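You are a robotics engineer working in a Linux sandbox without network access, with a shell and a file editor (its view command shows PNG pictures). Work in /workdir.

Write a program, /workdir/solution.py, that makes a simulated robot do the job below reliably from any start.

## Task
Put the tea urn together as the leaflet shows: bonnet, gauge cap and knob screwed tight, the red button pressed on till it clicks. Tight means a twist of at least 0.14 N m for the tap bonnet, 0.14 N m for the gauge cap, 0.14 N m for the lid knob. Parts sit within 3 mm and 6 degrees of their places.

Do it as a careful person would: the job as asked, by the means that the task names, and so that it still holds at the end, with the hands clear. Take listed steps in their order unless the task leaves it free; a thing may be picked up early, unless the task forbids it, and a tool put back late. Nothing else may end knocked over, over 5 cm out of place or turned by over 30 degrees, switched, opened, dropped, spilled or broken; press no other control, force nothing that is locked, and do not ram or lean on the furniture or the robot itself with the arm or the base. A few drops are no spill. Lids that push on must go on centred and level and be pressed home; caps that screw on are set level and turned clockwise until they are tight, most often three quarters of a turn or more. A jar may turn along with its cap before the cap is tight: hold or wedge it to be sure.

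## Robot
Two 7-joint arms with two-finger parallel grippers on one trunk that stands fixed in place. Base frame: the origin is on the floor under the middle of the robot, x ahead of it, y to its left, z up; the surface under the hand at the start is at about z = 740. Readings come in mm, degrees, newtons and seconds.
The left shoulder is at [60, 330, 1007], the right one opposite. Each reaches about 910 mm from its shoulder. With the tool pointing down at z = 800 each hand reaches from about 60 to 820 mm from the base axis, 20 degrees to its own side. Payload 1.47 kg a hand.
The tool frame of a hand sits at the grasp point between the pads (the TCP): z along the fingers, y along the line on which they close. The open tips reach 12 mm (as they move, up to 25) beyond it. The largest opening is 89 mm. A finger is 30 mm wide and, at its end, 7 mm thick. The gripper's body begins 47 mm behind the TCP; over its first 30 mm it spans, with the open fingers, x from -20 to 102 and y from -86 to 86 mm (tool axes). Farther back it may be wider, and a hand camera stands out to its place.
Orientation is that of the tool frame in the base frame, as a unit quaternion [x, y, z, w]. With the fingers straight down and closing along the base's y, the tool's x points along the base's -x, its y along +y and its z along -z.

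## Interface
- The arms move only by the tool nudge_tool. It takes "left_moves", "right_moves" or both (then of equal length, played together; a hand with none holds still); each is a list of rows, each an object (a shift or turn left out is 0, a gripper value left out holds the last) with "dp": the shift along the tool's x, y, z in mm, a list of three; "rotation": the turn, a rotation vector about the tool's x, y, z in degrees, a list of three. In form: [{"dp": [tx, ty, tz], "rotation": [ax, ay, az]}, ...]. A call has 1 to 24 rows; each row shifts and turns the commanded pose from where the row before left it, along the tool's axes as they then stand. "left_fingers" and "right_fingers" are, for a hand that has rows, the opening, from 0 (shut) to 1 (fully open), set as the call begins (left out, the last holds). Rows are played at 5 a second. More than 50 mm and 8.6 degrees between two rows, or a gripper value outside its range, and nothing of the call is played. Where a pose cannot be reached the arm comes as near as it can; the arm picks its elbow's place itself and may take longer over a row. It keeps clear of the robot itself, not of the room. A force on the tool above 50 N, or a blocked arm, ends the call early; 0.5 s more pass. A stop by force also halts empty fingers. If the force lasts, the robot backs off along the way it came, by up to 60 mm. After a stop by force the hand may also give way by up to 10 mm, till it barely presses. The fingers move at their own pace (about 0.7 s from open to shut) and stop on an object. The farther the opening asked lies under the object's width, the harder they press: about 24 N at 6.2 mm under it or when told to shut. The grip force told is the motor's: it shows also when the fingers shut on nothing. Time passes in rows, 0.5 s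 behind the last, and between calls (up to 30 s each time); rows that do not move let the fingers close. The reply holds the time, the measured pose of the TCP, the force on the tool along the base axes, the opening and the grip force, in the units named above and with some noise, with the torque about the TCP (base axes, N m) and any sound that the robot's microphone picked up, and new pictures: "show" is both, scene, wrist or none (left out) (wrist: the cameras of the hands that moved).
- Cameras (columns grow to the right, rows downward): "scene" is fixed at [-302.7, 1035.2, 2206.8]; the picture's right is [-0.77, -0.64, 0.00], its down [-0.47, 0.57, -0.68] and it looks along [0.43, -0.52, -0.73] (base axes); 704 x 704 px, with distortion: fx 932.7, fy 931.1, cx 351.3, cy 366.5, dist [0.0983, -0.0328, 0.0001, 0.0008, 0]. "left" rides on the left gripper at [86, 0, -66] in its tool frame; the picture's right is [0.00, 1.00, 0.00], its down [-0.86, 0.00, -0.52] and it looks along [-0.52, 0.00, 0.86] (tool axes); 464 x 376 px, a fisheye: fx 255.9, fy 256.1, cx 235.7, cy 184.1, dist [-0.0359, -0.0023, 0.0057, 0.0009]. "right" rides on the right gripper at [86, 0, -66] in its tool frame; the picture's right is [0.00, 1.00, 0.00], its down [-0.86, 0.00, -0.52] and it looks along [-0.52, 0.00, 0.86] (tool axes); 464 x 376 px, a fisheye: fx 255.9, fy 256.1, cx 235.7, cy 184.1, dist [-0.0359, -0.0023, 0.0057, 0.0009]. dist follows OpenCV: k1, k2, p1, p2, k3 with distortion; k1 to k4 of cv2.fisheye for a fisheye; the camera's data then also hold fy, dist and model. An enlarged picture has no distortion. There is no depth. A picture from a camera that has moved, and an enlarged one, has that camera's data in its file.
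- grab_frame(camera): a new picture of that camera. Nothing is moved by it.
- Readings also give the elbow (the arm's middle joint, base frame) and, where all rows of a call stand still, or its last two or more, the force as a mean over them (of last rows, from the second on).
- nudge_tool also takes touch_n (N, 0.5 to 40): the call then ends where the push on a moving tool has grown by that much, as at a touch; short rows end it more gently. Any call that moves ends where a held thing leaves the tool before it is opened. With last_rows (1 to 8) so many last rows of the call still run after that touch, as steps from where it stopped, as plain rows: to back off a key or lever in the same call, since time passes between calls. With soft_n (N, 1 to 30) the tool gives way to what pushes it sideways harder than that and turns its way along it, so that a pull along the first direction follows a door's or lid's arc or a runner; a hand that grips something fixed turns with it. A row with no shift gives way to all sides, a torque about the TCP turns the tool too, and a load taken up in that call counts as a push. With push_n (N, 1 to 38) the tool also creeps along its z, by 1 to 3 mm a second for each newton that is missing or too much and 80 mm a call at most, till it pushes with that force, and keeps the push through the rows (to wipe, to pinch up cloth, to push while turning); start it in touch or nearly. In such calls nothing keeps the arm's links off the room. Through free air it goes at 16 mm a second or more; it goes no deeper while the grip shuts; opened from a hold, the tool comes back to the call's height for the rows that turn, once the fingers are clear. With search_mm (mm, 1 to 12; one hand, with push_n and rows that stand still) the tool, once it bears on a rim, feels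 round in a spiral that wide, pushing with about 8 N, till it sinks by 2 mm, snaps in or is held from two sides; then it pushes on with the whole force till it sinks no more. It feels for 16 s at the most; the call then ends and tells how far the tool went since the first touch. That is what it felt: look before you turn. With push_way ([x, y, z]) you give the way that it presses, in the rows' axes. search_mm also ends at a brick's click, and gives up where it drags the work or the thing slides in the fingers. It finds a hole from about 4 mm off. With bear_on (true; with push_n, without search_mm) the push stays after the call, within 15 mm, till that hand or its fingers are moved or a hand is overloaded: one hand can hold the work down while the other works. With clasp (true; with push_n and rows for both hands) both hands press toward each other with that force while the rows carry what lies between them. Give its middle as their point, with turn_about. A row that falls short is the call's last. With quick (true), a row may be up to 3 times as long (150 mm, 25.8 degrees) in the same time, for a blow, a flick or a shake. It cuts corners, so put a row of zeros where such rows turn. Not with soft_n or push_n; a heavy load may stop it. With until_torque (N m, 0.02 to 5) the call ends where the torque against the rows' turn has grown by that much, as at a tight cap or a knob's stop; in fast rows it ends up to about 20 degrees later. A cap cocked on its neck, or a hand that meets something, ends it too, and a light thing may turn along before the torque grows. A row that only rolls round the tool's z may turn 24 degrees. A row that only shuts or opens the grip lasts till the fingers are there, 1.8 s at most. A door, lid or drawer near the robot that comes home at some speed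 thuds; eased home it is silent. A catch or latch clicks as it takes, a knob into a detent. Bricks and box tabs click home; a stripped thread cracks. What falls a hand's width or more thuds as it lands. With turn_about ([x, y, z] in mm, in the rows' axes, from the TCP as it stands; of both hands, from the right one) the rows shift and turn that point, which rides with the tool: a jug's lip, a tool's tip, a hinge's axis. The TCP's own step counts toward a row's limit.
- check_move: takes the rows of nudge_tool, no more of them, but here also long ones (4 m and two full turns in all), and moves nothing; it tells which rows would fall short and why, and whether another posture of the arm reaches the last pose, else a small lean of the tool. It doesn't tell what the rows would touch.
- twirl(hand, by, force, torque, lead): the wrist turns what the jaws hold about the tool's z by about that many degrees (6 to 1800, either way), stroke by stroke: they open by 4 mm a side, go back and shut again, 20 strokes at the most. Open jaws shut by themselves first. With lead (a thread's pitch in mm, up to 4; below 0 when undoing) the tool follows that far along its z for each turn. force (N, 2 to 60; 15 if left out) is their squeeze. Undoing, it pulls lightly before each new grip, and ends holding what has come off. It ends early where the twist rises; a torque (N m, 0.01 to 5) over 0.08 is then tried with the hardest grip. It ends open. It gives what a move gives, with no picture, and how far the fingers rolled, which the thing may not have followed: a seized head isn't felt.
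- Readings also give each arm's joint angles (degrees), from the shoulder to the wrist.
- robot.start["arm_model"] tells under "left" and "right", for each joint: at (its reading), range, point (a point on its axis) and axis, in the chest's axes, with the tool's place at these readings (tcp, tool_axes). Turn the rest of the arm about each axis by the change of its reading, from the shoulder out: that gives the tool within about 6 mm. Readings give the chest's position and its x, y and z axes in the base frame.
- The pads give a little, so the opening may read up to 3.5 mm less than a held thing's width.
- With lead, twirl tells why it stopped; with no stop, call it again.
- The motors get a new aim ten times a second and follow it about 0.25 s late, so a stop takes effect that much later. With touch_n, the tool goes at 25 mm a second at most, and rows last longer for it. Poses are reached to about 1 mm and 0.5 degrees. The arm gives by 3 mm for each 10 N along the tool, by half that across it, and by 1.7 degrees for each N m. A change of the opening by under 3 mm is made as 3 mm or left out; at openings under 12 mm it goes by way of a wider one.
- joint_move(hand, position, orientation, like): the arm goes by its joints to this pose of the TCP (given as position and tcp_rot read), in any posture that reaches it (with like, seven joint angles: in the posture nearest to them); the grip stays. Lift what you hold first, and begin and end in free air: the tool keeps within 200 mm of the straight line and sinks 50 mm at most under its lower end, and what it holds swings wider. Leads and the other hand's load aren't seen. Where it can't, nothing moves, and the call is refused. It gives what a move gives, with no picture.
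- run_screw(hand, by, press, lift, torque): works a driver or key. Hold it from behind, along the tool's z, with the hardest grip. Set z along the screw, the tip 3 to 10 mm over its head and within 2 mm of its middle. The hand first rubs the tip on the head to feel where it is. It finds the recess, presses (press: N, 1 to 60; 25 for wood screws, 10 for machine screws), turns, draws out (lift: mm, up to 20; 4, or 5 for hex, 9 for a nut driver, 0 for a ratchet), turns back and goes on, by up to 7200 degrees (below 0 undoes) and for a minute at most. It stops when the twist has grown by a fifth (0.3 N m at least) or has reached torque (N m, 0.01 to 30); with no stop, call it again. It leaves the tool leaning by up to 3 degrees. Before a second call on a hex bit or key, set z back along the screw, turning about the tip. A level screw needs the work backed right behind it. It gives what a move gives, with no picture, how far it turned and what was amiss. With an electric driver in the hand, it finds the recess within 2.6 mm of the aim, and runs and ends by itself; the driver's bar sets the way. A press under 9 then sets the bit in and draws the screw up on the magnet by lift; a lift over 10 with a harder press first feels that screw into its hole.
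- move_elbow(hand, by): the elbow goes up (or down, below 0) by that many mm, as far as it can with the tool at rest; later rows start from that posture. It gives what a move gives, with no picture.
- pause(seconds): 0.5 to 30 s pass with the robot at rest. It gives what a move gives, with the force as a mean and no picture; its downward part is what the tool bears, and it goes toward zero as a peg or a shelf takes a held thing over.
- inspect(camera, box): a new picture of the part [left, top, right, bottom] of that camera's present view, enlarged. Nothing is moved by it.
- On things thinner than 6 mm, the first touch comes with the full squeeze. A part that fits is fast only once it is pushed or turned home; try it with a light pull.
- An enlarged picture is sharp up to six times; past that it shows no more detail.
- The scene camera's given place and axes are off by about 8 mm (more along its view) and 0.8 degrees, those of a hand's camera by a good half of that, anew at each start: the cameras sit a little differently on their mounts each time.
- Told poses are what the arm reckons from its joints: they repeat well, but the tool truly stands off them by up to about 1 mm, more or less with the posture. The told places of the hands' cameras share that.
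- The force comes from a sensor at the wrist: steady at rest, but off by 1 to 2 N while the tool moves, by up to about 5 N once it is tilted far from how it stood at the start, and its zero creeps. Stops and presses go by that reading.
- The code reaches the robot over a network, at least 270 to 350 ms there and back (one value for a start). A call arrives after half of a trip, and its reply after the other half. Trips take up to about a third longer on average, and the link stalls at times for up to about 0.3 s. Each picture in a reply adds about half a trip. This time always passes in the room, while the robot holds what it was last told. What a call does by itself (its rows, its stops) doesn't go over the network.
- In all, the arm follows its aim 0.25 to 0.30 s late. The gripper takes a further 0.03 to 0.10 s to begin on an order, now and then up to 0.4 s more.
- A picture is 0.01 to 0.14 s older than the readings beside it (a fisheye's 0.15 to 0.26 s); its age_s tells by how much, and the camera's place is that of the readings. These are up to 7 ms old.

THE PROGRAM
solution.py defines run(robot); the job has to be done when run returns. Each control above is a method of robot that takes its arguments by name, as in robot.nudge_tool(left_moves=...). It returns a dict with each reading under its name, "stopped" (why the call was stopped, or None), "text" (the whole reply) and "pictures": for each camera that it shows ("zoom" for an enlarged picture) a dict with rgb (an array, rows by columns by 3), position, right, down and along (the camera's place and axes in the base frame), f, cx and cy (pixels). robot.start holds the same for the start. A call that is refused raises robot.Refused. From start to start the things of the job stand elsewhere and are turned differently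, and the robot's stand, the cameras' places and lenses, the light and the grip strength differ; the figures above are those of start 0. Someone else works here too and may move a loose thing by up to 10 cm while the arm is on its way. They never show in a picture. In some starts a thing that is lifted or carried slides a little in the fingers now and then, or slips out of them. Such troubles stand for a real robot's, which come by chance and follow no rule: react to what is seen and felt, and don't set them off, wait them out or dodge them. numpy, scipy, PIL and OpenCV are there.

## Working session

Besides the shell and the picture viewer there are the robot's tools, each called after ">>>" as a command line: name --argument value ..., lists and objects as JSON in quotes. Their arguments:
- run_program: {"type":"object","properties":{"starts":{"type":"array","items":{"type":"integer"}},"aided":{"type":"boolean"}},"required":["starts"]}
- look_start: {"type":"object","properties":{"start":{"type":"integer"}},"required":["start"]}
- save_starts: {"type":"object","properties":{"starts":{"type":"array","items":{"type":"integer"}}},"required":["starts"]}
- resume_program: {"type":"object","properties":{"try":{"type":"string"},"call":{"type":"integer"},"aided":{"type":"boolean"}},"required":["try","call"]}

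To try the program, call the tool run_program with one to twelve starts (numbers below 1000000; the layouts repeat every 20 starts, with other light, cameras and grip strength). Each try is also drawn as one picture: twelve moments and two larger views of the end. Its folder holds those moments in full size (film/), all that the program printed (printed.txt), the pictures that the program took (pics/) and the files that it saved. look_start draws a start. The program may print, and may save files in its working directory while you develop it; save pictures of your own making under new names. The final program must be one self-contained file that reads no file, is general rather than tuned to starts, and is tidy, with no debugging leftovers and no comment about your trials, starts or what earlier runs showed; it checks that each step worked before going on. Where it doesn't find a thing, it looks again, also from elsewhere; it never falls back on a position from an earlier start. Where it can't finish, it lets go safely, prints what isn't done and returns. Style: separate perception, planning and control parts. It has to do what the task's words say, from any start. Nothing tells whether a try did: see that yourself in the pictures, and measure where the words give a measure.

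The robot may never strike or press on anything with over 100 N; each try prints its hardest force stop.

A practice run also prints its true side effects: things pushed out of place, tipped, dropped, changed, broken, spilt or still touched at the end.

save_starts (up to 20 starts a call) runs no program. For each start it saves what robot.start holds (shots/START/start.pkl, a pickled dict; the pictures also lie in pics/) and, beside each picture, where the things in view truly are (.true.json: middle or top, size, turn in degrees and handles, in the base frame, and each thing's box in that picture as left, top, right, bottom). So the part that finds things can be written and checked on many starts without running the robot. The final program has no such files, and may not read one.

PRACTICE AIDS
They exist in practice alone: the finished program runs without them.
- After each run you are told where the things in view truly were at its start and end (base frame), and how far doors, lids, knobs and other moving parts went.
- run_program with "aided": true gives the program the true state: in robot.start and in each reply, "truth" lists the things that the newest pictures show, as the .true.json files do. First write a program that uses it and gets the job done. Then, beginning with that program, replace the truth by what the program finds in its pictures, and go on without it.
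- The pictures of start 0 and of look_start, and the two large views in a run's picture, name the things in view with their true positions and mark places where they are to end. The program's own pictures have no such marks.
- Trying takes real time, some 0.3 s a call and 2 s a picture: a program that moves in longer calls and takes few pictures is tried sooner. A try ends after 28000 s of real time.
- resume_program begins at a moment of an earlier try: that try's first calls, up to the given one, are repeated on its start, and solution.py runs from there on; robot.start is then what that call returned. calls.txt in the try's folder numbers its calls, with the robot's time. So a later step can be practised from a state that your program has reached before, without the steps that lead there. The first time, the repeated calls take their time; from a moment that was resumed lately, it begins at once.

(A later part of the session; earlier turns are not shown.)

```bash
cd /workdir && cat src/30_planning.py | sed -n 330,620p
```

```text
    for aside, depth in itertools.product(range(-12, 13, 2), (3, 5, 8, 12)):
        offset = np.array([-aside, 0, depth - tip])
        clear, fall = first + (pose @ held)[2, :3] @ offset, max(0.0, -last - (end @ held)[2, :3] @ offset)
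        if clear > 0 and fall < (min(18, part.tipping / 2) if tilt < 60 else 18):
            cost = 0.6 * fall + max(3 - clear, 0) + 12 / depth + 12 / (PAD_HALF_WIDTH - abs(aside))
            holds.append(Hold(cost, part.girth, held @ shift(*offset), shift(z=fall) @ end))
    hold = min(holds, key=lambda hold: hold.cost, default=None)
    if hold is None or hand.distance(apply(inverse(hold.in_part), part.skin)).min() <= 0:
        return None
    leans = np.array([180 - tilt_of(where @ held) for where in (pose, end)])
    return replace(hold, cost=hold.cost + np.sum((leans / 30) ** 2) + (6 * tilt / part.tipping if tilt < 60 else 0))


def side_holds(part, pose, tilts):
    """All such holds in which the pads close along a level line, the cheapest first."""
    pitches = range(25, 50, 10) if part.stands and tilts[0] == 0 else range(-175, 180, 10)
    ways = itertools.product(range(90, 450, 180 if part.oblong else 45), pitches, tilts)
    ways = [(spin, pitch, tilt) for spin, pitch, tilt in ways
            if abs((pose @ attitude(spin))[2, 1]) < 0.25 and (pose @ attitude(spin, pitch))[2, 2] < -0.3]
    return sorted(filter(None, (side_hold(part, pose, *way) for way in ways)), key=lambda hold: hold.cost)


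def pinches(part, pose):
    """Holds that take a part just as it lies, anywhere along it and from any side, the cheapest first."""
    skin, middle, holds = apply(pose, part.shape.skin(4)), apply(pose, (0, 0, part.height / 2)), []
    passed = np.vstack([skin - rise * UP for rise in (0, 6, 12, 24)])
    end = shift(*-middle[:2], TABLE - skin[:, 2].min()) @ pose
    stations = spaced(6, part.height - 6, 20) if part.height > 30 and not is_upright(pose) else [part.height / 2]
    for station, yaw, pitch in itertools.product(stations, range(0, 360, 15), (0, 20, -20, 35, -35, 50, -50)):
        point = apply(pose, (0, 0, station))
        tips = shift(*point[:2], max(skin[:, 2].min() + 2.5, point[2] - 8)) @ turn(z=yaw_of(pose) + yaw) @ tips_over(pitch)
        x, y, z = apply(inverse(tips), passed).T
        between = y[(abs(x) < PAD_HALF_WIDTH + 3) & (z < 2) & (z > -45)]
        if len(between) and np.ptp(between) < FULL_OPENING - 6:
            width = float(np.ptp(between))
            tool, hand = tips @ shift(0, between.min() + width / 2, -tip_reach(width / 2)), hand_shape(width + 2)
            if headroom(tool, hand.skin(200)) > 0 and hand.distance(apply(inverse(tool), apply(pose, part.skin))).min() > 0:
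                askew = min(yaw % 90, -yaw % 90) * (part.oblong or 45 < tilt_of(pose) < 135)
                cost = norm(point - middle) / 15 + (pitch / 25) ** 2 + width / 8 + askew / 5
                holds.append(Hold(cost, width, inverse(pose) @ tool, end))
    return sorted(holds, key=lambda hold: hold.cost)


def leaning_cost(arm, room, part, tool, opening):
    """The cost of a pose in which the hand may lean low over the table; infinite if it can't be taken."""
    skin = hand_shape(min(opening, FULL_OPENING)).skin(12)
    cost = pose_cost(arm, room, [shift(z=rise) @ tool for rise in np.linspace(0, SIDE_RISE, 3)], skin, part, 1.5)
    if cost is None or (tilt_of(tool) < 160 and room.crowding(apply(tool, skin[skin[:, 2] < -30])) > 8):
        return math.inf
    forearm = arm.forearm(arm.solve(tool))
    free = min(clearance(room.stand, forearm[6:], 80.0), forearm[:, 2].min() - TABLE) > 60
    return cost if free and way_up(arm, room, shift(z=SIDE_RISE) @ tool, skin, part) else math.inf


def plan_lay_down(arm, room, part, hold):
    """Where to let a part go on the open table. If it doesn't stand yet, the hand has to be able to go on from there."""
    def cost_at(pose, hold):
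        return leaning_cost(arm, room, part, pose @ hold.in_part, hold.width + SIDE_PLAY)

    points = apply(hold.end, part.skin)
    rests = shift(z=TABLE - points[:, 2].min()) @ hold.end
    onward = side_holds(part, rests, (0, part.tipping))[:5] if 60 < tilt_of(rests) < 120 else []
    for place in free_places(room, part, min(40.0, norm(np.ptp(points[:, :2], axis=0)) / 2)):
        spots = [shift(*place[:2]) @ turn(z=yaw) for yaw in range(0, 360, 30) if place[1] * arm.sign > -150]
        spots = [spot for spot in spots if is_free(room, part, apply(spot, points))]
        for cost, spot in sorted(((cost_at(spot @ hold.end, hold), spot) for spot in spots), key=lambda pair: pair[0]):
            if cost < SAFE and (not onward or any(cost_at(spot @ rests, other) < SAFE for other in onward)):
                return cost, spot @ hold.end @ hold.in_part
    return None, None


def plan_holds(arms, room, part, pose, holds, limit, play=SIDE_PLAY, final=False):
    """Ways to go on with a part by the best of those holds whose risk is under the limit, the best first."""
    picks, plans = [], []
    for hold, (side, arm) in itertools.product(holds, arms.items()):
        if len(picks) < 12 and pose[1, 3] * arm.sign > -230:
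            risk = leaning_cost(arm, room, part, pose @ hold.in_part, hold.width + play)
            if risk < limit:
                picks.append((Plan(side, hold.width, play, hold.in_part, pose @ hold.in_part, None, risk, risk + hold.cost, final), hold))
    for pick, hold in sorted(picks, key=lambda pair: pair[0].cost)[:3]:
        arm = arms[pick.side]
        more, release = plan_release(arm, room, part, hold.in_part) if final else plan_lay_down(arm, room, part, hold)
        if release is not None:
            plans.append(replace(pick, release=release, cost=pick.cost + more))
    return sorted(plans, key=lambda plan: plan.cost)


def plan_righting(arms, room, part):
    """Safe ways to turn a fallen part upright, or else part of the way.

    The tube can't be stood on the table, so it goes to its site in the hold in which it was turned.
    """
    pose = room.loose[part]
    poses = [pose, pose @ about((0, 0, part.height / 2), turn(x=180))] if part.either_way else [pose]
    upright = (0,) if part.stands else (0, part.tipping / 2, part.tipping)
    for tilts in [upright, *((tilt,) for tilt in sorted(part.tilts)[1:] if tilt < tilt_of(pose) - 20)]:
        final = bool(part.stands) and tilts is upright
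        plans = [plan for way in poses for plan in plan_holds(arms, room, part, way, side_holds(part, way, tilts), SAFE, final=final)]
        if plans:
            return sorted(plans, key=lambda plan: plan.cost)
    return []


def plan_rescue(arms, room, part):
    """Ways to take a part out of a tight spot and put it in the open just as it lies."""
    pose = room.loose[part]
    holds = pinches(part, pose)
    return plan_holds(arms, room, part, pose, holds, math.inf) or plan_holds(arms, room, part, pose, holds, math.inf, TIGHT_PLAY)


def plan_part(arms, room, part):
    """Ways to go on with a part, the best first. One that is awkward to take is first set down elsewhere."""
    if not is_upright(room.loose[part]):
        return plan_righting(arms, room, part) or plan_rescue(arms, room, part)
    plans = plan_direct(arms, room, part, room.loose[part])
    if not part.stands and not any(plan.risk < SAFE for plan in plans):
        relays = plan_relay(arms, room, part)
        plans = sorted(plans + relays, key=lambda plan: plan.risk + (0 if plan.final else 8))
    return plans or plan_rescue(arms, room, part)


def looks_from(arm, room, point, height):
    """Up to three poses at this height from which the hand sees a point on the table well, from sides that lie far apart."""
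    skin, choices, looks = hand_shape(FULL_OPENING).skin(20), [], {}
    for yaw, pitch in itertools.product(range(0, 360, 30), (0, 25)):
        tool = shift(*point[:2], TABLE) @ attitude(yaw, pitch) @ shift(z=-height)
        cost = pose_cost(arm, room, [tool], skin, None, 12.0)
        if cost is not None and cost < 1.5 * SAFE and room.crowding(apply(tool, skin)) < 2 and way_up(arm, room, tool, skin):
            choices.append((cost + pitch / 5, yaw, tool))
    for _, yaw, tool in sorted(choices, key=lambda choice: choice[0]):
        if len(looks) < 3 and all(abs(wrap(yaw - other)) >= 90 for other in looks):
            looks[yaw] = tool
    return sorted(looks.values(), key=lambda tool: arm.solve(tool)[6])


def plan_looks(arms, room, point, height):
    """The hand that sees a point on the table from the most sides, and its poses: higher up where there is too little room."""
    choices = [(side, looks_from(arm, room, point, height + rise)) for rise in (0, 70) for side, arm in
               sorted(arms.items(), key=lambda pair: -point[1] * pair[1].sign) if point[1] * arm.sign > -120]
    return next((choice for choice in choices if len(choice[1]) > 1), max(choices, key=lambda choice: len(choice[1])))


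def plan_stroke(arm, room, part, tool, axis):
    """The angles, from this pose, between which the hand can turn about a part that it screws on."""
    skin = hand_shape(part.width + 10).skin(12)
    skin = skin[skin[:, 2] < -20]

    def limit(step):
        angle, joints = 0, arm.solve(tool, 1.0)
        while joints is not None and abs(angle) < 330:
            pose = about(axis, turn(z=angle + step)) @ tool
            ahead = arm.solve(pose, 12.0)
            if ahead is None or abs(ahead - joints).max() > 20:
                break
            if leeway(arm, room, ahead, apply(shift(z=-part.thread) @ pose, skin), part) < 3:
                break
            angle, joints = angle + step, ahead
        return angle

    return limit(5), limit(-5)


def foot_pose(facing, point, height, fulcrum=None):
    """A part's pose with its foot at this height over a point: upright, or on the line to a fulcrum."""
    pose = shift(*point[:2], TABLE + height) @ turn(z=facing)
    if fulcrum is None:
        return pose
    lean = turn(*np.degrees(np.cross(UP, unit(fulcrum - point))))
    return about(point, lean) @ pose


def descent(first, last, marks):
    """Heights on the way down: in short steps near the marks, where a touch is likely."""
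    heights = [first]
    while heights[-1] > last:
        near = any(-3 < heights[-1] - mark < 8 for mark in marks)
        heights.append(max(last, heights[-1] - (1.0 if near else 4.0)))
    return heights


# Where to try when a part comes down on an edge. Pictures are least sure along x, the way to the camera.
PECKS = [(0, 0), (-1, 0), (1, 0), (-0.5, -0.9), (0.5, 0.9), (-0.5, 0.9), (0.5, -0.9), (-2, 0), (2, 0),
         (1.5, 0.9), (-1.5, -0.9), (1.5, -0.9), (-1.5, 0.9), (0, 1.8), (0, -1.8)]
SIDE_PECKS = [(0, 0), (0, 1), (0, -1), (0, 2), (0, -2), (0, 3), (0, -3)]


def can_rise(room, pose, body, height):
    """Whether nothing overhangs the hand for this far up."""
    return all(clearance(room.fixed(), apply(shift(z=rise) @ pose, body), 6.0) > 5 for rise in spaced(0, height, 25) if rise > 12)


def way_up(arm, room, pose, body, but=None, wary=True):
    """Poses from this one to above the ceiling: straight up, and sideways where the arm's reach ends or something overhangs."""
    way, bend = [pose], 31.0 * wary
    need = room.ceiling() - apply(pose, body)[:, 2].min()
    if need <= 0:
        return way
    if arm.solve(shift(z=need) @ pose, 1.0, bend) is not None and (not wary or can_rise(room, pose, body, need)):
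        return [pose, shift(z=need) @ pose]
    for rise in np.diff(spaced(0, need, 30)):
        choices = []
        for aside in 0, 15, 30, 50:
            for row in circle(aside, rise, step=aside / 2)[:, :3] if aside else [rise * UP]:
                trial = shift(*row) @ way[-1]
                joints = arm.solve(trial, 1.0, bend)
                if joints is not None:
                    points = np.vstack([apply(blend(way[-1], trial, share), body) for share in (0.5, 1)])
                    choices.append((leeway(arm, room, joints, points, but) - room.crowding(points), trial))
            if choices and max(clear for clear, _ in choices) > 8:
                break
        else:
            return None
        way.append(max(choices, key=lambda choice: choice[0] + arm.solve(choice[1], 1.0)[3] / 2)[1])
    return way


def way_across(arm, room, first, last, body, depth=0):
    """Joint moves between two poses above the ceiling, with stops where one move would stray."""
    start, end = arm.solve(first, 1.0), arm.solve(last, 1.0)
    if start is not None and end is not None and depth < 2:
        poses = arm.arc(start, end)
        sag = room.ceiling() - min(apply(pose, body)[:, 2].min() for pose in poses)
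        if sag > 10 or norm((poses[4] - blend(first, last, 0.5))[:3, 3]) > 120:
            halfway = way_up(arm, room, poses[4], body)
            if halfway:
                return (way_across(arm, room, first, halfway[-1], body, depth + 1)
                        + way_across(arm, room, halfway[-1], last, body, depth + 1))
    return [(last, end)]


def plan_route(arm, room, here, body, goal, last_body):
    """The way to a goal: poses up to the free air, joint moves across it, and poses down again."""
    up, down = (way_up(arm, room, *end) or way_up(arm, room, *end, wary=False) for end in ((here, body), (goal, last_body)))
    if up is None or down is None or arm.solve(goal, 1.0) is None:
        return None
    across = way_across(arm, room, up[-1], down[-1], body) if mismatch(up[-1], down[-1]) > 0.1 else []
    return up[1:], across, down[-2::-1]


def least_height(room, points, margin):
    """How low over the table these points can come down from the ceiling, keeping this margin."""
    things, height = room.things() + room.stand, room.ceiling() - TABLE
    points = points + (TABLE - points[:, 2].min()) * UP
    for lower in spaced(height, CARRYING, 20)[1:]:
        if clearance(things, points + lower * UP, margin) < margin or room.crowding(points + lower * UP):
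            break
        height = lower
    return height


def hops(arm, way, postures, slack):
    """Joint moves that follow a way of poses, straying from each by no more than its slack."""
    strays = [norm((pose - passed)[:3, 3]) for pose, passed in zip(way, arm.arc(postures[0], postures[-1], len(way)))] / slack
    worst = int(np.argmax(strays))
    if strays[worst] < 1 or worst in (0, len(way) - 1):
        return [(way[-1], postures[-1])]
    return [hop for half in (slice(worst + 1), slice(worst, None)) for hop in hops(arm, way[half], postures[half], slack[half])]


def plan_carry(arm, room, here, goal, body):
    """A route like the above that is no higher than the things on the way ask for, or None if the arm can't follow it."""
    start, end = arm.solve(here, 1.0), arm.solve(goal, 1.0)
    if start is None or end is None:
        return None
    way = arm.arc(start, end, 3 + int(mismatch(here, goal) / 15))
    clouds = np.array([apply(pose, body) for pose in way])
    gone = np.r_[0, np.cumsum(np.linalg.norm(np.diff(clouds[..., :2], axis=0), axis=2).max(axis=1))]
    lows = clouds[..., 2].min(axis=1) - TABLE
    margins = np.minimum(30, 2 + 0.3 * np.minimum(gone, gone[-1] - gone))
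    needs = np.array([lows[0], *map(least_height, itertools.repeat(room), clouds[1:-1], margins[1:-1]), lows[-1]])
    heights = np.max(needs - 1.5 * np.maximum(abs(gone[:, None] - gone) - 25, 0), axis=1)
    way = [shift(z=height - low) @ pose for pose, height, low in zip(way, heights, lows)]
    postures = [arm.solve(pose, 1.0, 31.0) for pose in way]
    if any(joints is None or clearance(room.things(), arm.forearm(joints), 80.0) < 55 for joints in postures):
        return None
    if not (can_rise(room, here, body, heights[0] - lows[0]) and can_rise(room, goal, body, heights[-1] - lows[-1])):
        return None
    return way[:1], hops(arm, way, postures, 1 + (margins + heights - needs) / 2), [goal]


def within_reach(arm, pose):
    """This pose, drawn towards the shoulder as far as the arm needs it to be."""
    inward = unit((arm.shoulder - place_of(pose)) * (1, 1, 0))
    trials = (shift(*(way * inward)) @ pose for way in range(0, 200, 15))
    return next((trial for trial in trials if arm.solve(trial) is not None), None)
```

```bash
cd /workdir && cat tools/lg.sh; cat exp/dev.py; cat exp/f1.py; ls runs | tail -14; ls runs/025_start52 | head -30
```

```text
#!/bin/bash
# lg.sh run [from to]: short log
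d=$(ls -d /workdir/runs/$1* | head -1)
if [ -z "$2" ]; then grep -vE '^#[0-9]+ [0-9]+s .*[0-9] *$|^#[0-9]+ (inspect|grab)|^   cam' $d/log.txt | cut -c1-210 | tr -s ' '
else awk -v a=$2 -v b=$3 '/^#[0-9]+/{n=substr($1,2)+0} n>=a&&n<=b' $d/log.txt | cut -c1-230 | tr -s ' '; fi


# ---------------- development wrapper (never part of the final file) ----------------
import pickle, base64, time, os, traceback
np.set_printoptions(precision=2, suppress=True, linewidth=170)
LOG = open('log.txt', 'w')
def log(*a): print(*a, file=LOG, flush=True)
class Tracer:
    def __init__(s, robot, start=None, n=0):
        s.robot, s.Refused, s.n, s.truth, s.clock = robot, robot.Refused, n, {}, 0
        s.start = dict(robot.start)
        if start:
            for k in ('arm_model', 'pictures'): s.start[k] = start[k]
            s.first = start
        else: s.first = robot.start
        s.note(robot.start)
    def note(s, r):
        t = r.get('truth') or []
        for x in (t['things'] if isinstance(t, dict) else t): s.truth[x['name']] = dict(x, n=s.n)
    def __getattr__(s, name):
        def f(**k):
            s.n += 1
            if getattr(s, 'clock', 0) > DEADLINE[0]: DEADLINE[0] = 1e9; raise RuntimeError('clock')
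            try: r = getattr(s.robot, name)(**k)
            except s.robot.Refused as e:
                log('#%d' % s.n, name, 'REFUSED', e); raise
            s.note(r); s.clock = r.get('clock', getattr(s, 'clock', 0))
            side = k.get('hand') or k.get('camera') or ('left' if 'left_moves' in k else 'right' if 'right_moves' in k else getattr(s, 'side', 'left'))
            s.side = side if side != 'scene' else s.side
            if name in ('inspect', 'grab_frame', 'check_move'): log('#%d' % s.n, name, side, r['text'][:300] if name == 'check_move' else '')
            else:
                g = lambda q: np.array(r[side + '_' + q])
                o = {a: (np.round(b, 2).tolist() if not isinstance(b, (str, bool)) else b) for a, b in k.items() if not a.endswith('_moves') and a not in ('position', 'orientation', 'like', 'hand')}
                snd = [x for x in r['text'].replace('\n', ' ').split('. ') if any(w in x.lower() for w in ('sound', 'click', 'thud', 'crack', 'microphone', 'felt', 'short'))]
                R = Rotation.from_quat(g('tcp_rot')).as_matrix()
                log('#%d %.0fs' % (s.n, r['clock']), name[:5], side[0], len(k.get(side + '_moves', [])), o or '', 'p', g('position'), 'yaw %.1f' % wrap(yaw_of(R) + 180), 'f', g('contact_force'), 'm', g('moment'), 'gap', g('finger_gap'), g('finger_force'), ('STOP ' + str(r['stopped'])[8:].replace('the commanded pose now lies on the row', '').replace('the force on the tool changed by as much as was asked', 'touch')[:90]) if r['stopped'] else '')
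                odd = [x for x in r['text'].split('\n') if not x.startswith(('left', 'right', 'chest', 'clock', 'stopped', 'stops so far'))]
                if odd: log('    TEXT', odd)
            return r
        return f
TR = [None]; DEADLINE = [1900]
def draw(view, shape, pose, tag):
    k = 1.5; im = cv2.resize(np.sqrt(view.rgb[:, :, ::-1] * 255.).astype(np.uint8), None, fx=k, fy=k)
    for u in view.project(apply(pose, view.edge_points(shape, pose)[:, :3])): cv2.circle(im, tuple((((u + .5) * k - .5) * 16).astype(int)), 14, (0, 0, 255), -1, 16, 4)
    cv2.imwrite('fit_%03d_%s.jpg' % (TR[0].n, tag), im)
_refine = refine; _count = [0]
def refine(views, shape, pose, spread, *a, **k):
    out, sup = _refine(views, shape, pose, spread, *a, **k); d = inverse(pose) @ out; _count[0] += 1
    log('   fit', _count[0], 'at', place_of(out), 'd', place_of(d), rotation_of(d), 'sup %.2f' % sup)
    if len(views) <= 2:
        draw(views[0], shape, out, str(_count[0]))
        pickle.dump(([dict(v.__dict__, image=None, rgb=None, blockers=[p for _, p in v.blockers]) for v in views], pose, out, spread), open('fit_%03d_%d.pkl' % (TR[0].n, _count[0]), 'wb'))
    return out, sup
def snapshot(job, tag):
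    named = lambda d: {p.name: v for p, v in d.items()}
    first = {'arm_model': TR[0].first['arm_model'], 'pictures': {k: dict(v, rgb=np.zeros((376, 464, 3), np.uint8)) for k, v in TR[0].first['pictures'].items() if k != 'scene'}}
    g = lambda q: q and (q.gaps[::4, ::4].clip(-120, 120).astype(np.int8), q.corner, 4 * q.step)
    st = dict(n=TR[0].n, start=first, urn=job.room.urn, loose=named(job.room.loose), fitted=[p.name for p in job.room.fitted], truth=TR[0].truth, side=job.hand.side,
              hands={k: (h.mount, h.camera) for k, h in job.hands.items()}, holder=job.room.holder, backdrop=job.backdrop and [(b[::2, ::2] * 20).round().astype(np.int8) for b in job.backdrop], clutter=g(job.room.clutter), brink=g(job.room.brink))
    import zlib; open('state_%03d_%s.b64' % (TR[0].n, tag.replace(' ', '_')), 'wb').write(base64.b64encode(zlib.compress(pickle.dumps(st))))
    log('=== state', TR[0].n, tag, 'cpu %.0f' % time.process_time())
def restore(robot):
    import zlib; st = pickle.loads(zlib.decompress(base64.b64decode(STATE)))
    TR[0] = Tracer(robot, st['start'], st['n']); TR[0].truth = {**st['truth'], **TR[0].truth}
    job = Job(TR[0]); by = {p.name: p for p in PARTS}; room = job.room
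    room.urn = st['urn']; room.loose = {by[k]: v for k, v in st['loose'].items()}; room.fitted = [by[k] for k in st['fitted']]
    room.clutter, room.brink = (st[k] and Ground(cv2.resize(st[k][0].astype(np.float32), None, fx=4, fy=4), st[k][1], st[k][2] / 4) for k in ('clutter', 'brink')); room.holder = st['holder']; job.backdrop = st['backdrop'] and [cv2.resize(b.astype(np.float32), None, fx=2, fy=2) / 20 for b in st['backdrop']]
    job.calibrated = set(job.hands) if room.urn is not None else set(); job.hand = job.hands[st['side']]
    for k, h in job.hands.items(): h.mount, h.camera = st['hands'][k]
    return job
CUR = [None]
def tlog(tag, part):
    t = TR[0].truth.get(part.name)
    if t: log('   TRUTH', tag, part.name, t['centre'], 'z', t.get('foot_top_z'), 'tilt', t.get('tilt'), 'yaw', t.get('yaw'), 'age', TR[0].n - t['n'])
def wrap_method(cls, name, before=None, after=None):
    old = getattr(cls, name)
    def new(self, *a, **k):
        if before: before(self, *a, **k)
        try: return old(self, *a, **k)
        finally:
            if after: after(self, *a, **k)
    setattr(cls, name, new)
def _begin(job, part):
    CUR[0] = part
    if job.room.urn is not None: snapshot(job, part.name)
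wrap_method(Job, 'work_on', before=_begin)
wrap_method(Job, 'survey', after=lambda job, d: snapshot(job, 'surveyed'))
wrap_method(Job, 'examine', after=lambda job, part, place: tlog('examined', part))
wrap_method(Job, 'locate', after=lambda job, part: tlog('look', part))
wrap_method(Job, 'check', after=lambda job, part, m: tlog('end', part))
wrap_method(Job, 'line_up', after=lambda job: (tlog('hover', CUR[0]), log('   held', apply(job.grip.pose, (0, 0, CUR[0].height / 2)), 'tilt %.1f' % tilt_of(job.grip.pose))))
def true_pose(part):
    t = TR[0].truth[part.name]; return shift(*t['centre'][:2], 740 + part.stands) @ turn(z=t['yaw'] + 90)
def peek(job, point, half=60, tag=''):
    c = TR[0].first['pictures'].get('scene') or SCENE
    if c is None: return
    X = np.array([(np.array(point) - c['position']) @ np.array(c[k]) for k in ('right', 'down', 'along')]); u = X[:2] / X[2]; u = u * (1 + c['dist'][0] * (u @ u)) * c['f'] + [c['cx'], c['cy']]
    h = half * c['f'] / X[2]; u = np.clip(u, h, 704 - h)
    TR[0].inspect(camera='scene', box=[float(a) for a in (*(u - h), *(u + h))])

SCENE = None

def run(robot):
    if 'STATE' in globals(): job = restore(robot)
    else: TR[0] = Tracer(robot); job = Job(TR[0]); job.take_stock()
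    try:
        for part in PARTS:
            if part not in job.room.fitted: job.work_on(part)
    except Exception as e:
        log(traceback.format_exc()); print('STOP', repr(e)[:100])
    try: job.finish()
    except Exception: log(traceback.format_exc())
    snapshot(job, 'end'); print('fitted', len(job.room.fitted))
024_start30
024_start31
025_start52
025_start53
025_start54
025_start55
025_start56
025_start57
025_start58
025_start59
025_start60
025_start61
025_start62
025_start63
calls.txt
film
film.png
fit_072_1.jpg
fit_072_1.pkl
fit_086_2.jpg
fit_086_2.pkl
fit_086_3.jpg
fit_086_3.pkl
fit_086_4.jpg
fit_086_4.pkl
fit_086_5.jpg
fit_086_5.pkl
fit_096_6.jpg
fit_096_6.pkl
fit_101_7.jpg
fit_101_7.pkl
fit_111_10.jpg
fit_111_10.pkl
fit_111_8.jpg
fit_111_8.pkl
fit_111_9.jpg
fit_111_9.pkl
fit_128_11.jpg
fit_128_11.pkl
fit_138_12.jpg
fit_138_12.pkl
fit_138_13.jpg
fit_138_13.pkl
fit_138_14.jpg
```

```bash
cd /workdir && n=$(grep -n "state.*lid knob" runs/025_start52/log.txt | head -1 | cut -d: -f1); tail -n +$n runs/025_start52/log.txt | cut -c1-220 | tr -s ' ' | grep -v "^ fit" | head -110
```

```text
=== state 491 lid knob cpu 54
plan lid knob right pitch 0 -> 0 yaw 165 -> -140 risk 2 cost 4 tilt 0 final
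#492 947s nudge r 1 p [ 460.2 -51.2 1070.6] yaw -139.9 f [0.3 0.5 0.2] m [-0.09 0.03 -0.01] gap 27.6 0.0 
#493 949s joint r 0 p [ 611.8 -499.8 1068.7] yaw 164.9 f [0.3 0.5 0.5] m [-0.1 0.04 -0.02] gap 27.6 0.1 
#494 950s nudge r 1 {'right_fingers': 0.63} p [ 611.5 -499.3 1068.8] yaw 165.1 f [0.1 0.4 0.2] m [-0.07 0.01 -0.01] gap 55.5 0.0 
#495 953s nudge r 6 p [ 611.6 -498.7 819.2] yaw 165.1 f [0.4 0.5 0.2] m [-0.08 0.06 -0.01] gap 55.5 0.1 
#496 grab_frame right 
#497 957s nudge r 12 {'touch_n': 4.0} p [ 611. -498.5 769.3] yaw 165.1 f [0.6 0.7 0.2] m [-0.12 0.08 -0.01] gap 55.5 0.1 
#498 959s nudge r 1 {'right_fingers': 0.0} p [ 610.7 -498.4 769.3] yaw 165.1 f [0.1 0.4 0.4] m [-0.08 0.01 -0.01] gap 36.0 28.0 
 gap 36.0 28.0 [0.1 0.4 0.4]
#499 960s nudge r 4 p [ 610. -497.9 819. ] yaw 165.1 f [ 0. 0.4 -0.1] m [-0.07 0.01 -0.02] gap 36.0 27.5 
 carrying ['79', '60', '288', '307', '301']
#500 962s nudge r 1 p [ 611.1 -498.3 829.5] yaw 165.1 f [0.3 0.6 0.1] m [-0.1 0.03 -0.01] gap 36.0 27.7 
#501 963s joint r 0 p [ 625. -386.6 847.9] yaw 176.9 f [-0.2 0.5 -0.2] m [-0.1 -0.02 0. ] gap 36.0 27.4 
#502 964s joint r 0 p [ 611.4 -277.9 829.2] yaw -171.1 f [0.6 0.5 0.3] m [-0.08 0.08 0. ] gap 36.0 27.7 
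#503 966s joint r 0 p [ 549.6 -142.5 1056.4] yaw -154.6 f [ 0.3 0.3 -0.2] m [-0.06 0.04 -0.01] gap 36.0 27.9 
#504 968s joint r 0 p [ 479.9 -67.2 1075.9] yaw -143.0 f [0.2 0.4 0.2] m [-0.09 0.02 -0.01] gap 36.0 27.7 
#505 970s joint r 0 p [ 459.7 -50.9 1070.6] yaw -140.1 f [0.1 0.4 0.2] m [-0.07 0. -0.01] gap 36.0 28.0 
#506 972s nudge r 1 p [ 459.8 -51.1 1070.4] yaw -140.1 f [0.3 0.3 0.1] m [-0.06 0.04 0. ] gap 36.0 27.9 
 carried [-9.45 0.09 9.7 -0.08 -0.4 -0.01 0.43]
#507 973s nudge r 1 p [ 459.8 -51.1 1070.4] yaw -140.1 f [0.2 0.4 0. ] m [-0.08 0.03 -0.01] gap 36.0 27.4 
#508 inspect right 
 inhand lid knob 0.65 0.77 [-0.09 0.27 1.31] [-0. 0.38 0. ]
 askew [-0.17 0.2 -0. ] slid 1.3
 held [ 459.74 -51.17 1053.41] tilt 0.5
#509 975s nudge r 1 p [ 460.1 -50.8 1061. ] yaw -139.7 f [ 0.2 0.5 -0.1] m [-0.09 0.03 -0.01] gap 36.0 27.3 
#510 978s nudge r 14 {'touch_n': 3.5} p [ 459.6 -50.9 1045.3] yaw -139.7 f [0.3 0.5 0.8] m [-0.08 0.01 -0.01] gap 36.0 27.8 STOP in row 13 (right hand): touch; 's line, as far along as the tool got
#511 980s nudge r 5 {'touch_n': 3.5} p [ 459.6 -50.9 1045.3] yaw -139.7 f [0.3 0.6 0.6] m [-0.06 -0.02 -0.01] gap 36.0 28.1 STOP in row 4 (right hand): touch; 's line, as far along as the tool got
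 gate 281.5 (0, 0) True [459.42 -51.04 277.31] [0.3 0.6 0.6]
 window 155 -165
#512 983s nudge r 11 {'until_torque': 0.13, 'quick': True} p [ 458.9 -50.9 1044.8] yaw 55.0 f [-0.3 -0.5 4. ] m [-0.06 0.06 0.02] gap 36.0 27.7 
 stroke False -165.0 165.0 z -0.5 tw -0.010 0.020 [-0.3 -0.5 4. ]
#513 984s nudge r 1 {'right_fingers': 0.51} p [ 458.8 -50.8 1043.8] yaw 55.3 f [0.2 0.3 0.3] m [-0.08 0.03 0. ] gap 44.7 0.1 
#514 988s nudge r 15 {'quick': True} p [ 459.2 -50.7 1044.6] yaw 15.4 f [-0.2 0.4 0.1] m [-0.08 -0.03 -0.01] gap 44.7 0.0 
#515 990s nudge r 1 {'right_fingers': 0.0} p [ 459.4 -51. 1044.7] yaw 15.2 f [0.4 0.6 0.5] m [-0.11 0.04 -0.01] gap 35.7 27.8 
 regrip 35.7 sunk 0.50 [0.4 0.6 0.5]
#516 994s nudge r 19 {'until_torque': 0.13, 'quick': True} p [ 459.1 -51.8 1043.8] yaw 55.2 f [-0.8 -1.6 5.7] m [-0.14 0.11 0.02] gap 35.7 27.9 
 stroke False -165.0 485.0 z -0.9 tw -0.010 0.020 [-0.8 -1.6 5.7]
#517 995s nudge r 1 {'right_fingers': 0.51} p [ 458.4 -51.1 1042.8] yaw 55.2 f [0.2 0.4 0.2] m [-0.08 0.03 -0.01] gap 44.4 0.0 
#518 999s nudge r 15 {'quick': True} p [ 459.3 -50.9 1043.2] yaw 15.4 f [0.2 0.7 0.6] m [-0.12 0.02 -0.02] gap 44.4 0.0 
#519 1000s nudge r 1 {'right_fingers': 0.0} p [ 459.3 -51. 1043.2] yaw 15.2 f [0.1 0.7 0.4] m [-0.12 0.03 -0.02] gap 35.1 27.6 
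 regrip 35.1 sunk 1.40 [0.1 0.7 0.4]
#520 1005s nudge r 19 {'until_torque': 0.13, 'quick': True} p [ 459.5 -50.8 1042.1] yaw 55.4 f [-0.6 -0.2 4.9] m [-0.14 0.17 0.01] gap 35.1 27.3 
 stroke False -165.0 805.0 z -1.1 tw -0.020 0.010 [-0.6 -0.2 4.9]
#521 1006s nudge r 1 {'right_fingers': 0.51} p [ 459.1 -51.1 1040.9] yaw 54.9 f [0.1 0.5 0.3] m [-0.1 0.02 -0.02] gap 45.3 0.0 
#522 1010s nudge r 15 {'quick': True} p [ 459.5 -50.8 1040.8] yaw 15.6 f [0.5 0.4 0. ] m [-0.08 0.06 -0.02] gap 45.3 0.0 
#523 1012s nudge r 1 {'right_fingers': 0.0} p [ 458.9 -51. 1040.9] yaw 15.3 f [0.1 0.7 0.4] m [-0.14 -0.01 -0.01] gap 36.0 28.2 
 regrip 36.0 sunk 2.50 [0.1 0.7 0.4]
#524 1017s nudge r 24 {'until_torque': 0.13, 'quick': True} p [ 459. -51.1 1040.1] yaw 55.5 f [0.9 0.7 7.1] m [-0.09 0.03 0.02] gap 36.0 27.8 
 stroke False -165.0 1125.0 z -0.8 tw -0.010 0.020 [0.9 0.7 7.1]
#525 1019s nudge r 1 {'right_fingers': 0.51} p [ 458.6 -51.5 1039.8] yaw 55.1 f [0. 0.4 0. ] m [-0.07 -0.01 -0.01] gap 45.3 0.0 
#526 1020s pause r 0 {'seconds': 0.5} p [ 458.6 -51.5 1039.9] yaw 55.1 f [0.1 0.4 0.5] m [-0.06 0.02 -0.01] gap 45.3 0.0 
#527 1024s nudge r 15 {'quick': True} p [ 459.4 -50.3 1042. ] yaw 15.6 f [0. 0.4 0.1] m [-0.09 0. -0.01] gap 45.3 0.1 
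#528 1026s nudge r 1 {'right_fingers': 0.0} p [ 459.4 -50.3 1042.2] yaw 15.5 f [0.2 0.7 0.6] m [-0.14 -0.01 -0.02] gap 35.7 27.5 
 regrip 35.7 sunk 3.30 [0.2 0.7 0.6]
#529 1032s nudge r 24 {'until_torque': 0.13, 'quick': False} p [ 459. -50.3 1041.6] yaw -172.9 f [-1.3 -0.3 6.6] m [-0.12 0.11 0. ] gap 35.7 28.1 
#530 1033s pause r 0 {'seconds': 0.5} p [ 459.1 -50.3 1041.6] yaw -172.9 f [-1.2 -0.4 6.5] m [-0.09 0.12 0. ] gap 35.7 27.7 
#531 nudge_tool REFUSED row 1 steps farther than a row can; nothing moved
#532 1036s nudge r 5 {'touch_n': 4.0} p [ 459.1 -50.3 1042. ] yaw -173.0 f [ 0.2 -0.1 0.5] m [-0.01 0.01 -0.02] gap 35.7 27.7 
#533 1038s pause r 0 {'seconds': 0.5} p [ 459.1 -50.4 1042.4] yaw -173.0 f [0.2 0.3 0.2] m [-0.06 0.02 -0.02] gap 35.7 28.2 
 pull False 274.4073910471677 [0.2 0.3 0.2]
#534 1039s nudge r 1 {'touch_n': 4.0} p [ 459.1 -50.4 1041.8] yaw -173.0 f [0.2 0.3 0.5] m [-0.05 0.02 -0.02] gap 35.7 27.9 
#535 1041s nudge r 2 p [ 459. -50.4 1059.9] yaw -173.0 f [ 0.1 0.2 -1.3] m [-0.06 0.01 -0.01] gap 35.7 27.7 
TROUBLE lid knob the robot refused nudge_tool: row 1 steps farther than a row can; nothing moved
 carrying ['307', '288', '72', '79', '60']
#536 1042s nudge r 1 p [ 458.9 -50.7 1070.6] yaw -173.0 f [ 0.4 0.3 -1.5] m [-0.08 0.04 -0.01] gap 35.7 28.4 
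#537 1044s joint r 0 p [ 479.2 -66.3 1073.9] yaw -174.2 f [ 0.5 0.1 -1.2] m [-0.06 0.05 -0.01] gap 35.7 27.8 
#538 1045s joint r 0 p [ 552. -142. 1060.1] yaw -178.7 f [6.7 2.6 3.1] m [-0.06 0.07 -0.04] gap 34.8 27.8 
#539 1047s joint r 0 p [ 615.8 -289.4 842.2] yaw 174.6 f [3.2 1.5 2.1] m [-0.24 -0.15 0.19] gap 35.7 27.8 
#540 1049s joint r 0 p [ 619. -316.8 847.3] yaw 172.9 f [ 0.2 0.4 -1.5] m [-0.08 -0.02 -0.01] gap 35.7 27.9 
#541 1050s joint r 0 p [ 610.4 -497.8 828.9] yaw 165.2 f [-0.2 0.8 0. ] m [-0.08 -0.08 0.01] gap 35.7 27.7 
#542 1052s nudge r 1 p [ 611.2 -499.1 817.4] yaw 165.2 f [ 0.3 0.5 -1.7] m [-0.11 0.02 -0.02] gap 35.1 28.4 
 carried [ 0.43 0.25 -0.5 -0.49 0.22 0.27 -0.35]
#543 1055s nudge r 22 {'touch_n': 4.0} p [ 610.6 -498.6 796.1] yaw 165.2 f [0.9 0.1 1. ] m [-0.1 -0.03 -0.01] gap 34.8 27.8 STOP in row 8 (right hand): touch; 's line, as far along as the tool got
#544 1056s nudge r 18 {'touch_n': 4.0} p [ 610.5 -498.6 796.1] yaw 165.2 f [0.1 0.5 0.6] m [-0.1 -0.04 -0.01] gap 34.8 27.9 STOP in row 4 (right hand): touch; 's line, as far along as the tool got
 set down [ 610.28 -498.56 768.11] stopped in row 4 (right hand): the force on the tool changed by as much as was asked; the commanded pose now lies on the row's line, as far along as the tool got [0.1 0.5 0.6]
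#545 1058s nudge r 1 {'right_fingers': 0.44} p [ 610.5 -498.6 796.1] yaw 165.2 f [0.3 0.2 0.1] m [-0.05 0.03 -0.01] gap 39.3 0.0 
#546 1059s nudge r 1 {'right_fingers': 0.63} p [ 610.5 -498.6 796.1] yaw 165.2 f [0.1 0.3 0.3] m [-0.07 0. -0.01] gap 56.1 0.0 
#547 1061s nudge r 2 p [ 610.8 -498.6 817.3] yaw 165.2 f [ 0.2 0.1 -0.1] m [-0.04 0.03 -0.01] gap 56.1 0.1 
plan lid knob right pitch 0 -> 0 yaw 165 -> -140 risk 2 cost 4 tilt 0 final
#548 1064s nudge r 6 p [ 610.7 -498.7 1068.1] yaw 165.2 f [ 0.5 0.7 -0.8] m [-0.13 0.06 -0.01] gap 56.1 0.0 
#549 1065s joint r 0 p [ 610.8 -498.6 1068.6] yaw 165.2 f [0.2 0.3 0.1] m [-0.07 0.03 -0.02] gap 56.1 0.1 
#550 1067s nudge r 6 p [ 609.9 -499.1 819.4] yaw 165.2 f [0.4 0.6 0. ] m [-0.1 0.05 -0.01] gap 56.1 0.1 
#551 grab_frame right 
TROUBLE lid knob the lid knob is not where it was seen
#552 1070s nudge r 6 p [ 610.7 -498.8 1067.9] yaw 165.2 f [ 0.5 0.3 -0.6] m [-0.07 0.05 -0.01] gap 56.1 0.0 
#553 1074s joint r 0 p [ 325.2 -205. 1070.8] yaw 0.1 f [0.4 0.7 0.4] m [-0.11 0.05 -0.01] gap 56.1 0.1 
#554 1075s nudge r 1 {'right_fingers': 1.0} p [ 325.5 -205. 1070.9] yaw 0.0 f [0.1 0.6 0.3] m [-0.11 0. -0.02] gap 88.8 0.1 
#555 1077s pause r 0 {'seconds': 0.5} p [ 325.5 -205. 1070.9] yaw 0.0 f [0.3 0.5 0.4] m [-0.09 0.03 -0.01] gap 88.8 0.0 
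#556 grab_frame right 
#557 1080s joint r 0 p [ 440.2 -120.2 1070.4] yaw -89.8 f [0.3 0.3 0.3] m [-0.07 0.02 -0.02] gap 88.8 0.1 
#558 1082s pause r 0 {'seconds': 0.5} p [ 440.1 -120.3 1070.4] yaw -89.8 f [0.1 0.4 0.3] m [-0.09 0.01 -0.02] gap 88.8 0.1 
#559 grab_frame right 
#560 1084s joint r 0 p [ 620.2 -120.9 1070.7] yaw -89.8 f [0.2 0.3 0.5] m [-0.07 0.01 -0.02] gap 88.8 0.0 
#561 1086s pause r 0 {'seconds': 0.5} p [ 619.7 -120. 1070.4] yaw -89.8 f [0.2 0.5 0.3] m [-0.1 0.02 -0.01] gap 88.8 0.1 
#562 grab_frame right 
#563 1090s joint r 0 p [ 685. -299.3 1070.4] yaw -180.0 f [0.2 0.3 0.3] m [-0.06 0.03 -0.02] gap 88.8 0.1 
#564 1091s pause r 0 {'seconds': 0.5} p [ 685.1 -299.4 1070.3] yaw -180.0 f [0. 0.8 0.2] m [-0.12 0. -0.02] gap 88.8 0.0 
#565 grab_frame right 
#566 1094s joint r 0 p [ 619.6 -519.8 1069.9] yaw 90.0 f [0.1 0.4 0.2] m [-0.09 0.01 -0.02] gap 88.8 0.0 
#567 1095s pause r 0 {'seconds': 0.5} p [ 619.7 -519.6 1069.9] yaw 90.1 f [0.2 0.4 0.3] m [-0.08 0.01 -0.02] gap 88.8 0.1 
#568 grab_frame right 
#569 1098s joint r 0 p [ 414.7 -519.3 1070.4] yaw 90.1 f [0.1 0.3 0.5] m [-0.05 0.01 -0.02] gap 88.8 0.0 
#570 1100s pause r 0 {'seconds': 0.5} p [ 415.1 -519.3 1070.4] yaw 90.1 f [0.4 0.3 0.4] m [-0.05 0.06 -0.02] gap 88.8 0.1 
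#571 grab_frame right 
#572 1106s joint r 0 p [ 520.1 -0.2 1130.3] yaw 0.2 f [0.3 0.2 0.5] m [-0.04 0.02 -0.01] gap 88.8 0.1 
#573 1107s pause r 0 {'seconds': 0.5} p [ 520.1 -0.1 1130.4] yaw 0.2 f [0.2 0.4 0.3] m [-0.08 0.01 -0.01] gap 88.8 0.0 
#574 grab_frame right 
#575 1110s joint r 0 p [ 399.8 -0.4 1130.2] yaw 0.2 f [0. 0.3 0.2] m [-0.08 -0.01 -0.02] gap 88.8 0.1 
#576 1111s pause r 0 {'seconds': 0.5} p [ 400.2 -0.5 1130.2] yaw 0.2 f [0.3 0.2 0. ] m [-0.05 0.03 -0.02] gap 88.8 0.1 
```

```bash
cd /workdir && sed -n '505,535p' runs/025_start52/calls.txt | cut -c1-300; ls runs/025_start52 | grep -v fit_ | head -40; cat src/00_geometry.py | sed -n 1,130p
```

```text
505 970.3 s joint_move
506 971.5 s nudge_tool
507 972.6 s nudge_tool
508 972.9 s inspect
509 974.9 s nudge_tool
510 978.3 s nudge_tool
511 979.9 s nudge_tool
512 983.2 s nudge_tool
513 984.3 s nudge_tool
514 988.2 s nudge_tool
515 989.5 s nudge_tool
516 994.2 s nudge_tool
517 995.4 s nudge_tool
518 999.2 s nudge_tool
519 1000.5 s nudge_tool
520 1005.2 s nudge_tool
521 1006.3 s nudge_tool
522 1010.2 s nudge_tool
523 1011.6 s nudge_tool
524 1017.3 s nudge_tool
525 1019.1 s nudge_tool
526 1020.4 s pause
527 1024.5 s nudge_tool
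528 1026.3 s nudge_tool
529 1032.0 s nudge_tool
530 1033.4 s pause
531 1036.4 s nudge_tool
532 1037.9 s pause
533 1039.0 s nudge_tool
534 1041.1 s nudge_tool
535 1042.4 s nudge_tool
calls.txt
film
film.png
log.txt
pics
printed.txt
solution.py
state_068_drip_pan.b64
state_068_surveyed.b64
state_096_drip_grid.b64
state_151_tap_plunger.b64
state_172_tap_spring.b64
state_194_tap_bonnet.b64
state_276_red_tap_button.b64
state_301_gauge_tube.b64
state_322_gauge_cap.b64
state_358_pump_stem.b64
state_383_leaf_basket.b64
state_403_white_filter_disc.b64
state_425_water_spreader.b64
state_447_sealing_ring.b64
state_471_urn_lid.b64
state_491_lid_knob.b64
state_597_surveyed.b64
state_734_surveyed.b64
state_830_surveyed.b64
state_914_surveyed.b64
state_915_end.b64
"""Puts the tea urn together in the leaflet's order.

Parts of this file: geometry, models, perception, planning, control, the job.
Units are mm, degrees, newtons and N m. A pose is a 4 x 4 matrix in the base frame.
"""
import itertools
import math
from dataclasses import dataclass, field, replace
from functools import cached_property

import cv2
import numpy as np
from scipy.optimize import linear_sum_assignment
from scipy.spatial.transform import Rotation

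# ======================================================================================
# Geometry
# ======================================================================================

UP = np.array([0.0, 0.0, 1.0])


def shift(x=0.0, y=0.0, z=0.0):
    pose = np.eye(4)
    pose[:3, 3] = x, y, z
    return pose


def turn(x=0.0, y=0.0, z=0.0):
    """The turn given by a rotation vector in degrees."""
    pose = np.eye(4)
    pose[:3, :3] = cv2.Rodrigues(np.radians([x, y, z]))[0]
    return pose


def nudge(values):
    """The pose of six values: a shift and a rotation vector."""
    return shift(*values[:3]) @ turn(*values[3:6])


def about(point, pose):
    """The same motion with this point for its origin."""
    return shift(*point) @ pose @ shift(*np.negative(point))


def inverse(pose):
    return np.linalg.inv(pose)


def apply(pose, points):
    return np.asarray(points, float) @ pose[:3, :3].T + pose[:3, 3]


def place_of(pose):
    return pose[:3, 3].copy()


def rotation_of(pose):
    return np.degrees(Rotation.from_matrix(pose[:3, :3]).as_rotvec())


def yaw_of(pose):
    return math.degrees(math.atan2(pose[1, 0], pose[0, 0]))


def tilt_of(pose):
    return math.degrees(math.acos(np.clip(pose[2, 2], -1, 1)))


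def wrap(angle, period=360.0):
    return (angle + period / 2) % period - period / 2


def norm(vector):
    return float(np.linalg.norm(vector))


def unit(vectors):
    return vectors / (np.linalg.norm(vectors, axis=-1, keepdims=True) + 1e-12)


def blend(first, second, share):
    """The pose that lies this share of the straight way from one pose to another."""
    pose = first @ turn(*(share * rotation_of(inverse(first) @ second)))
    pose[:3, 3] = (1 - share) * first[:3, 3] + share * second[:3, 3]
    return pose


def mismatch(first, second):
    """How far two poses are apart, a degree counting as a millimetre and a half."""
    return max(norm((first - second)[:3, 3]), 1.5 * norm(rotation_of(inverse(first) @ second)))


def line(first, last, step, swivel=8.0):
    """Poses along the straight way, at most a step and a swivel apart, the first left out."""
    count = math.ceil(max(norm((last - first)[:3, 3]) / step, norm(rotation_of(inverse(first) @ last)) / swivel, 1))
    return [blend(first, last, (i + 1) / count) for i in range(count)]


def retrace(poses, step):
    """Poses along the way through these ones, at most a step apart, the first left out."""
    return [pose for first, last in zip(poses, poses[1:]) for pose in line(first, last, step)]


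def attitude(yaw, pitch=0.0):
    """Fingers down. At yaw 0 the camera is on the robot's side; pitch leans the hand to that side."""
    return turn(z=yaw) @ turn(y=180 - pitch)


@dataclass(frozen=True)
class Tube:
    """An upright cylinder, hollow if it has an inner radius."""
    outer: float
    low: float
    high: float
    inner: float = 0.0
    at: tuple = (0.0, 0.0)

    def distance(self, points):
        radius = np.hypot(points[..., 0] - self.at[0], points[..., 1] - self.at[1])
        across = np.maximum(radius - self.outer, self.inner - radius) if self.inner else radius - self.outer
        along = np.maximum(self.low - points[..., 2], points[..., 2] - self.high)
        return np.hypot(np.maximum(across, 0), np.maximum(along, 0)) + np.minimum(np.maximum(across, along), 0)

    def outline(self, eye):
        """Its two flanks, as an eye at this place sees them."""
        towards = eye[:2] - self.at
        lean = math.acos(min(1.0, self.outer / max(norm(towards), 1e-6)))
        angles = math.atan2(towards[1], towards[0]) + np.array([-lean, lean])
        sides = np.add(self.at, self.outer * np.stack([np.cos(angles), np.sin(angles)], axis=1))
```

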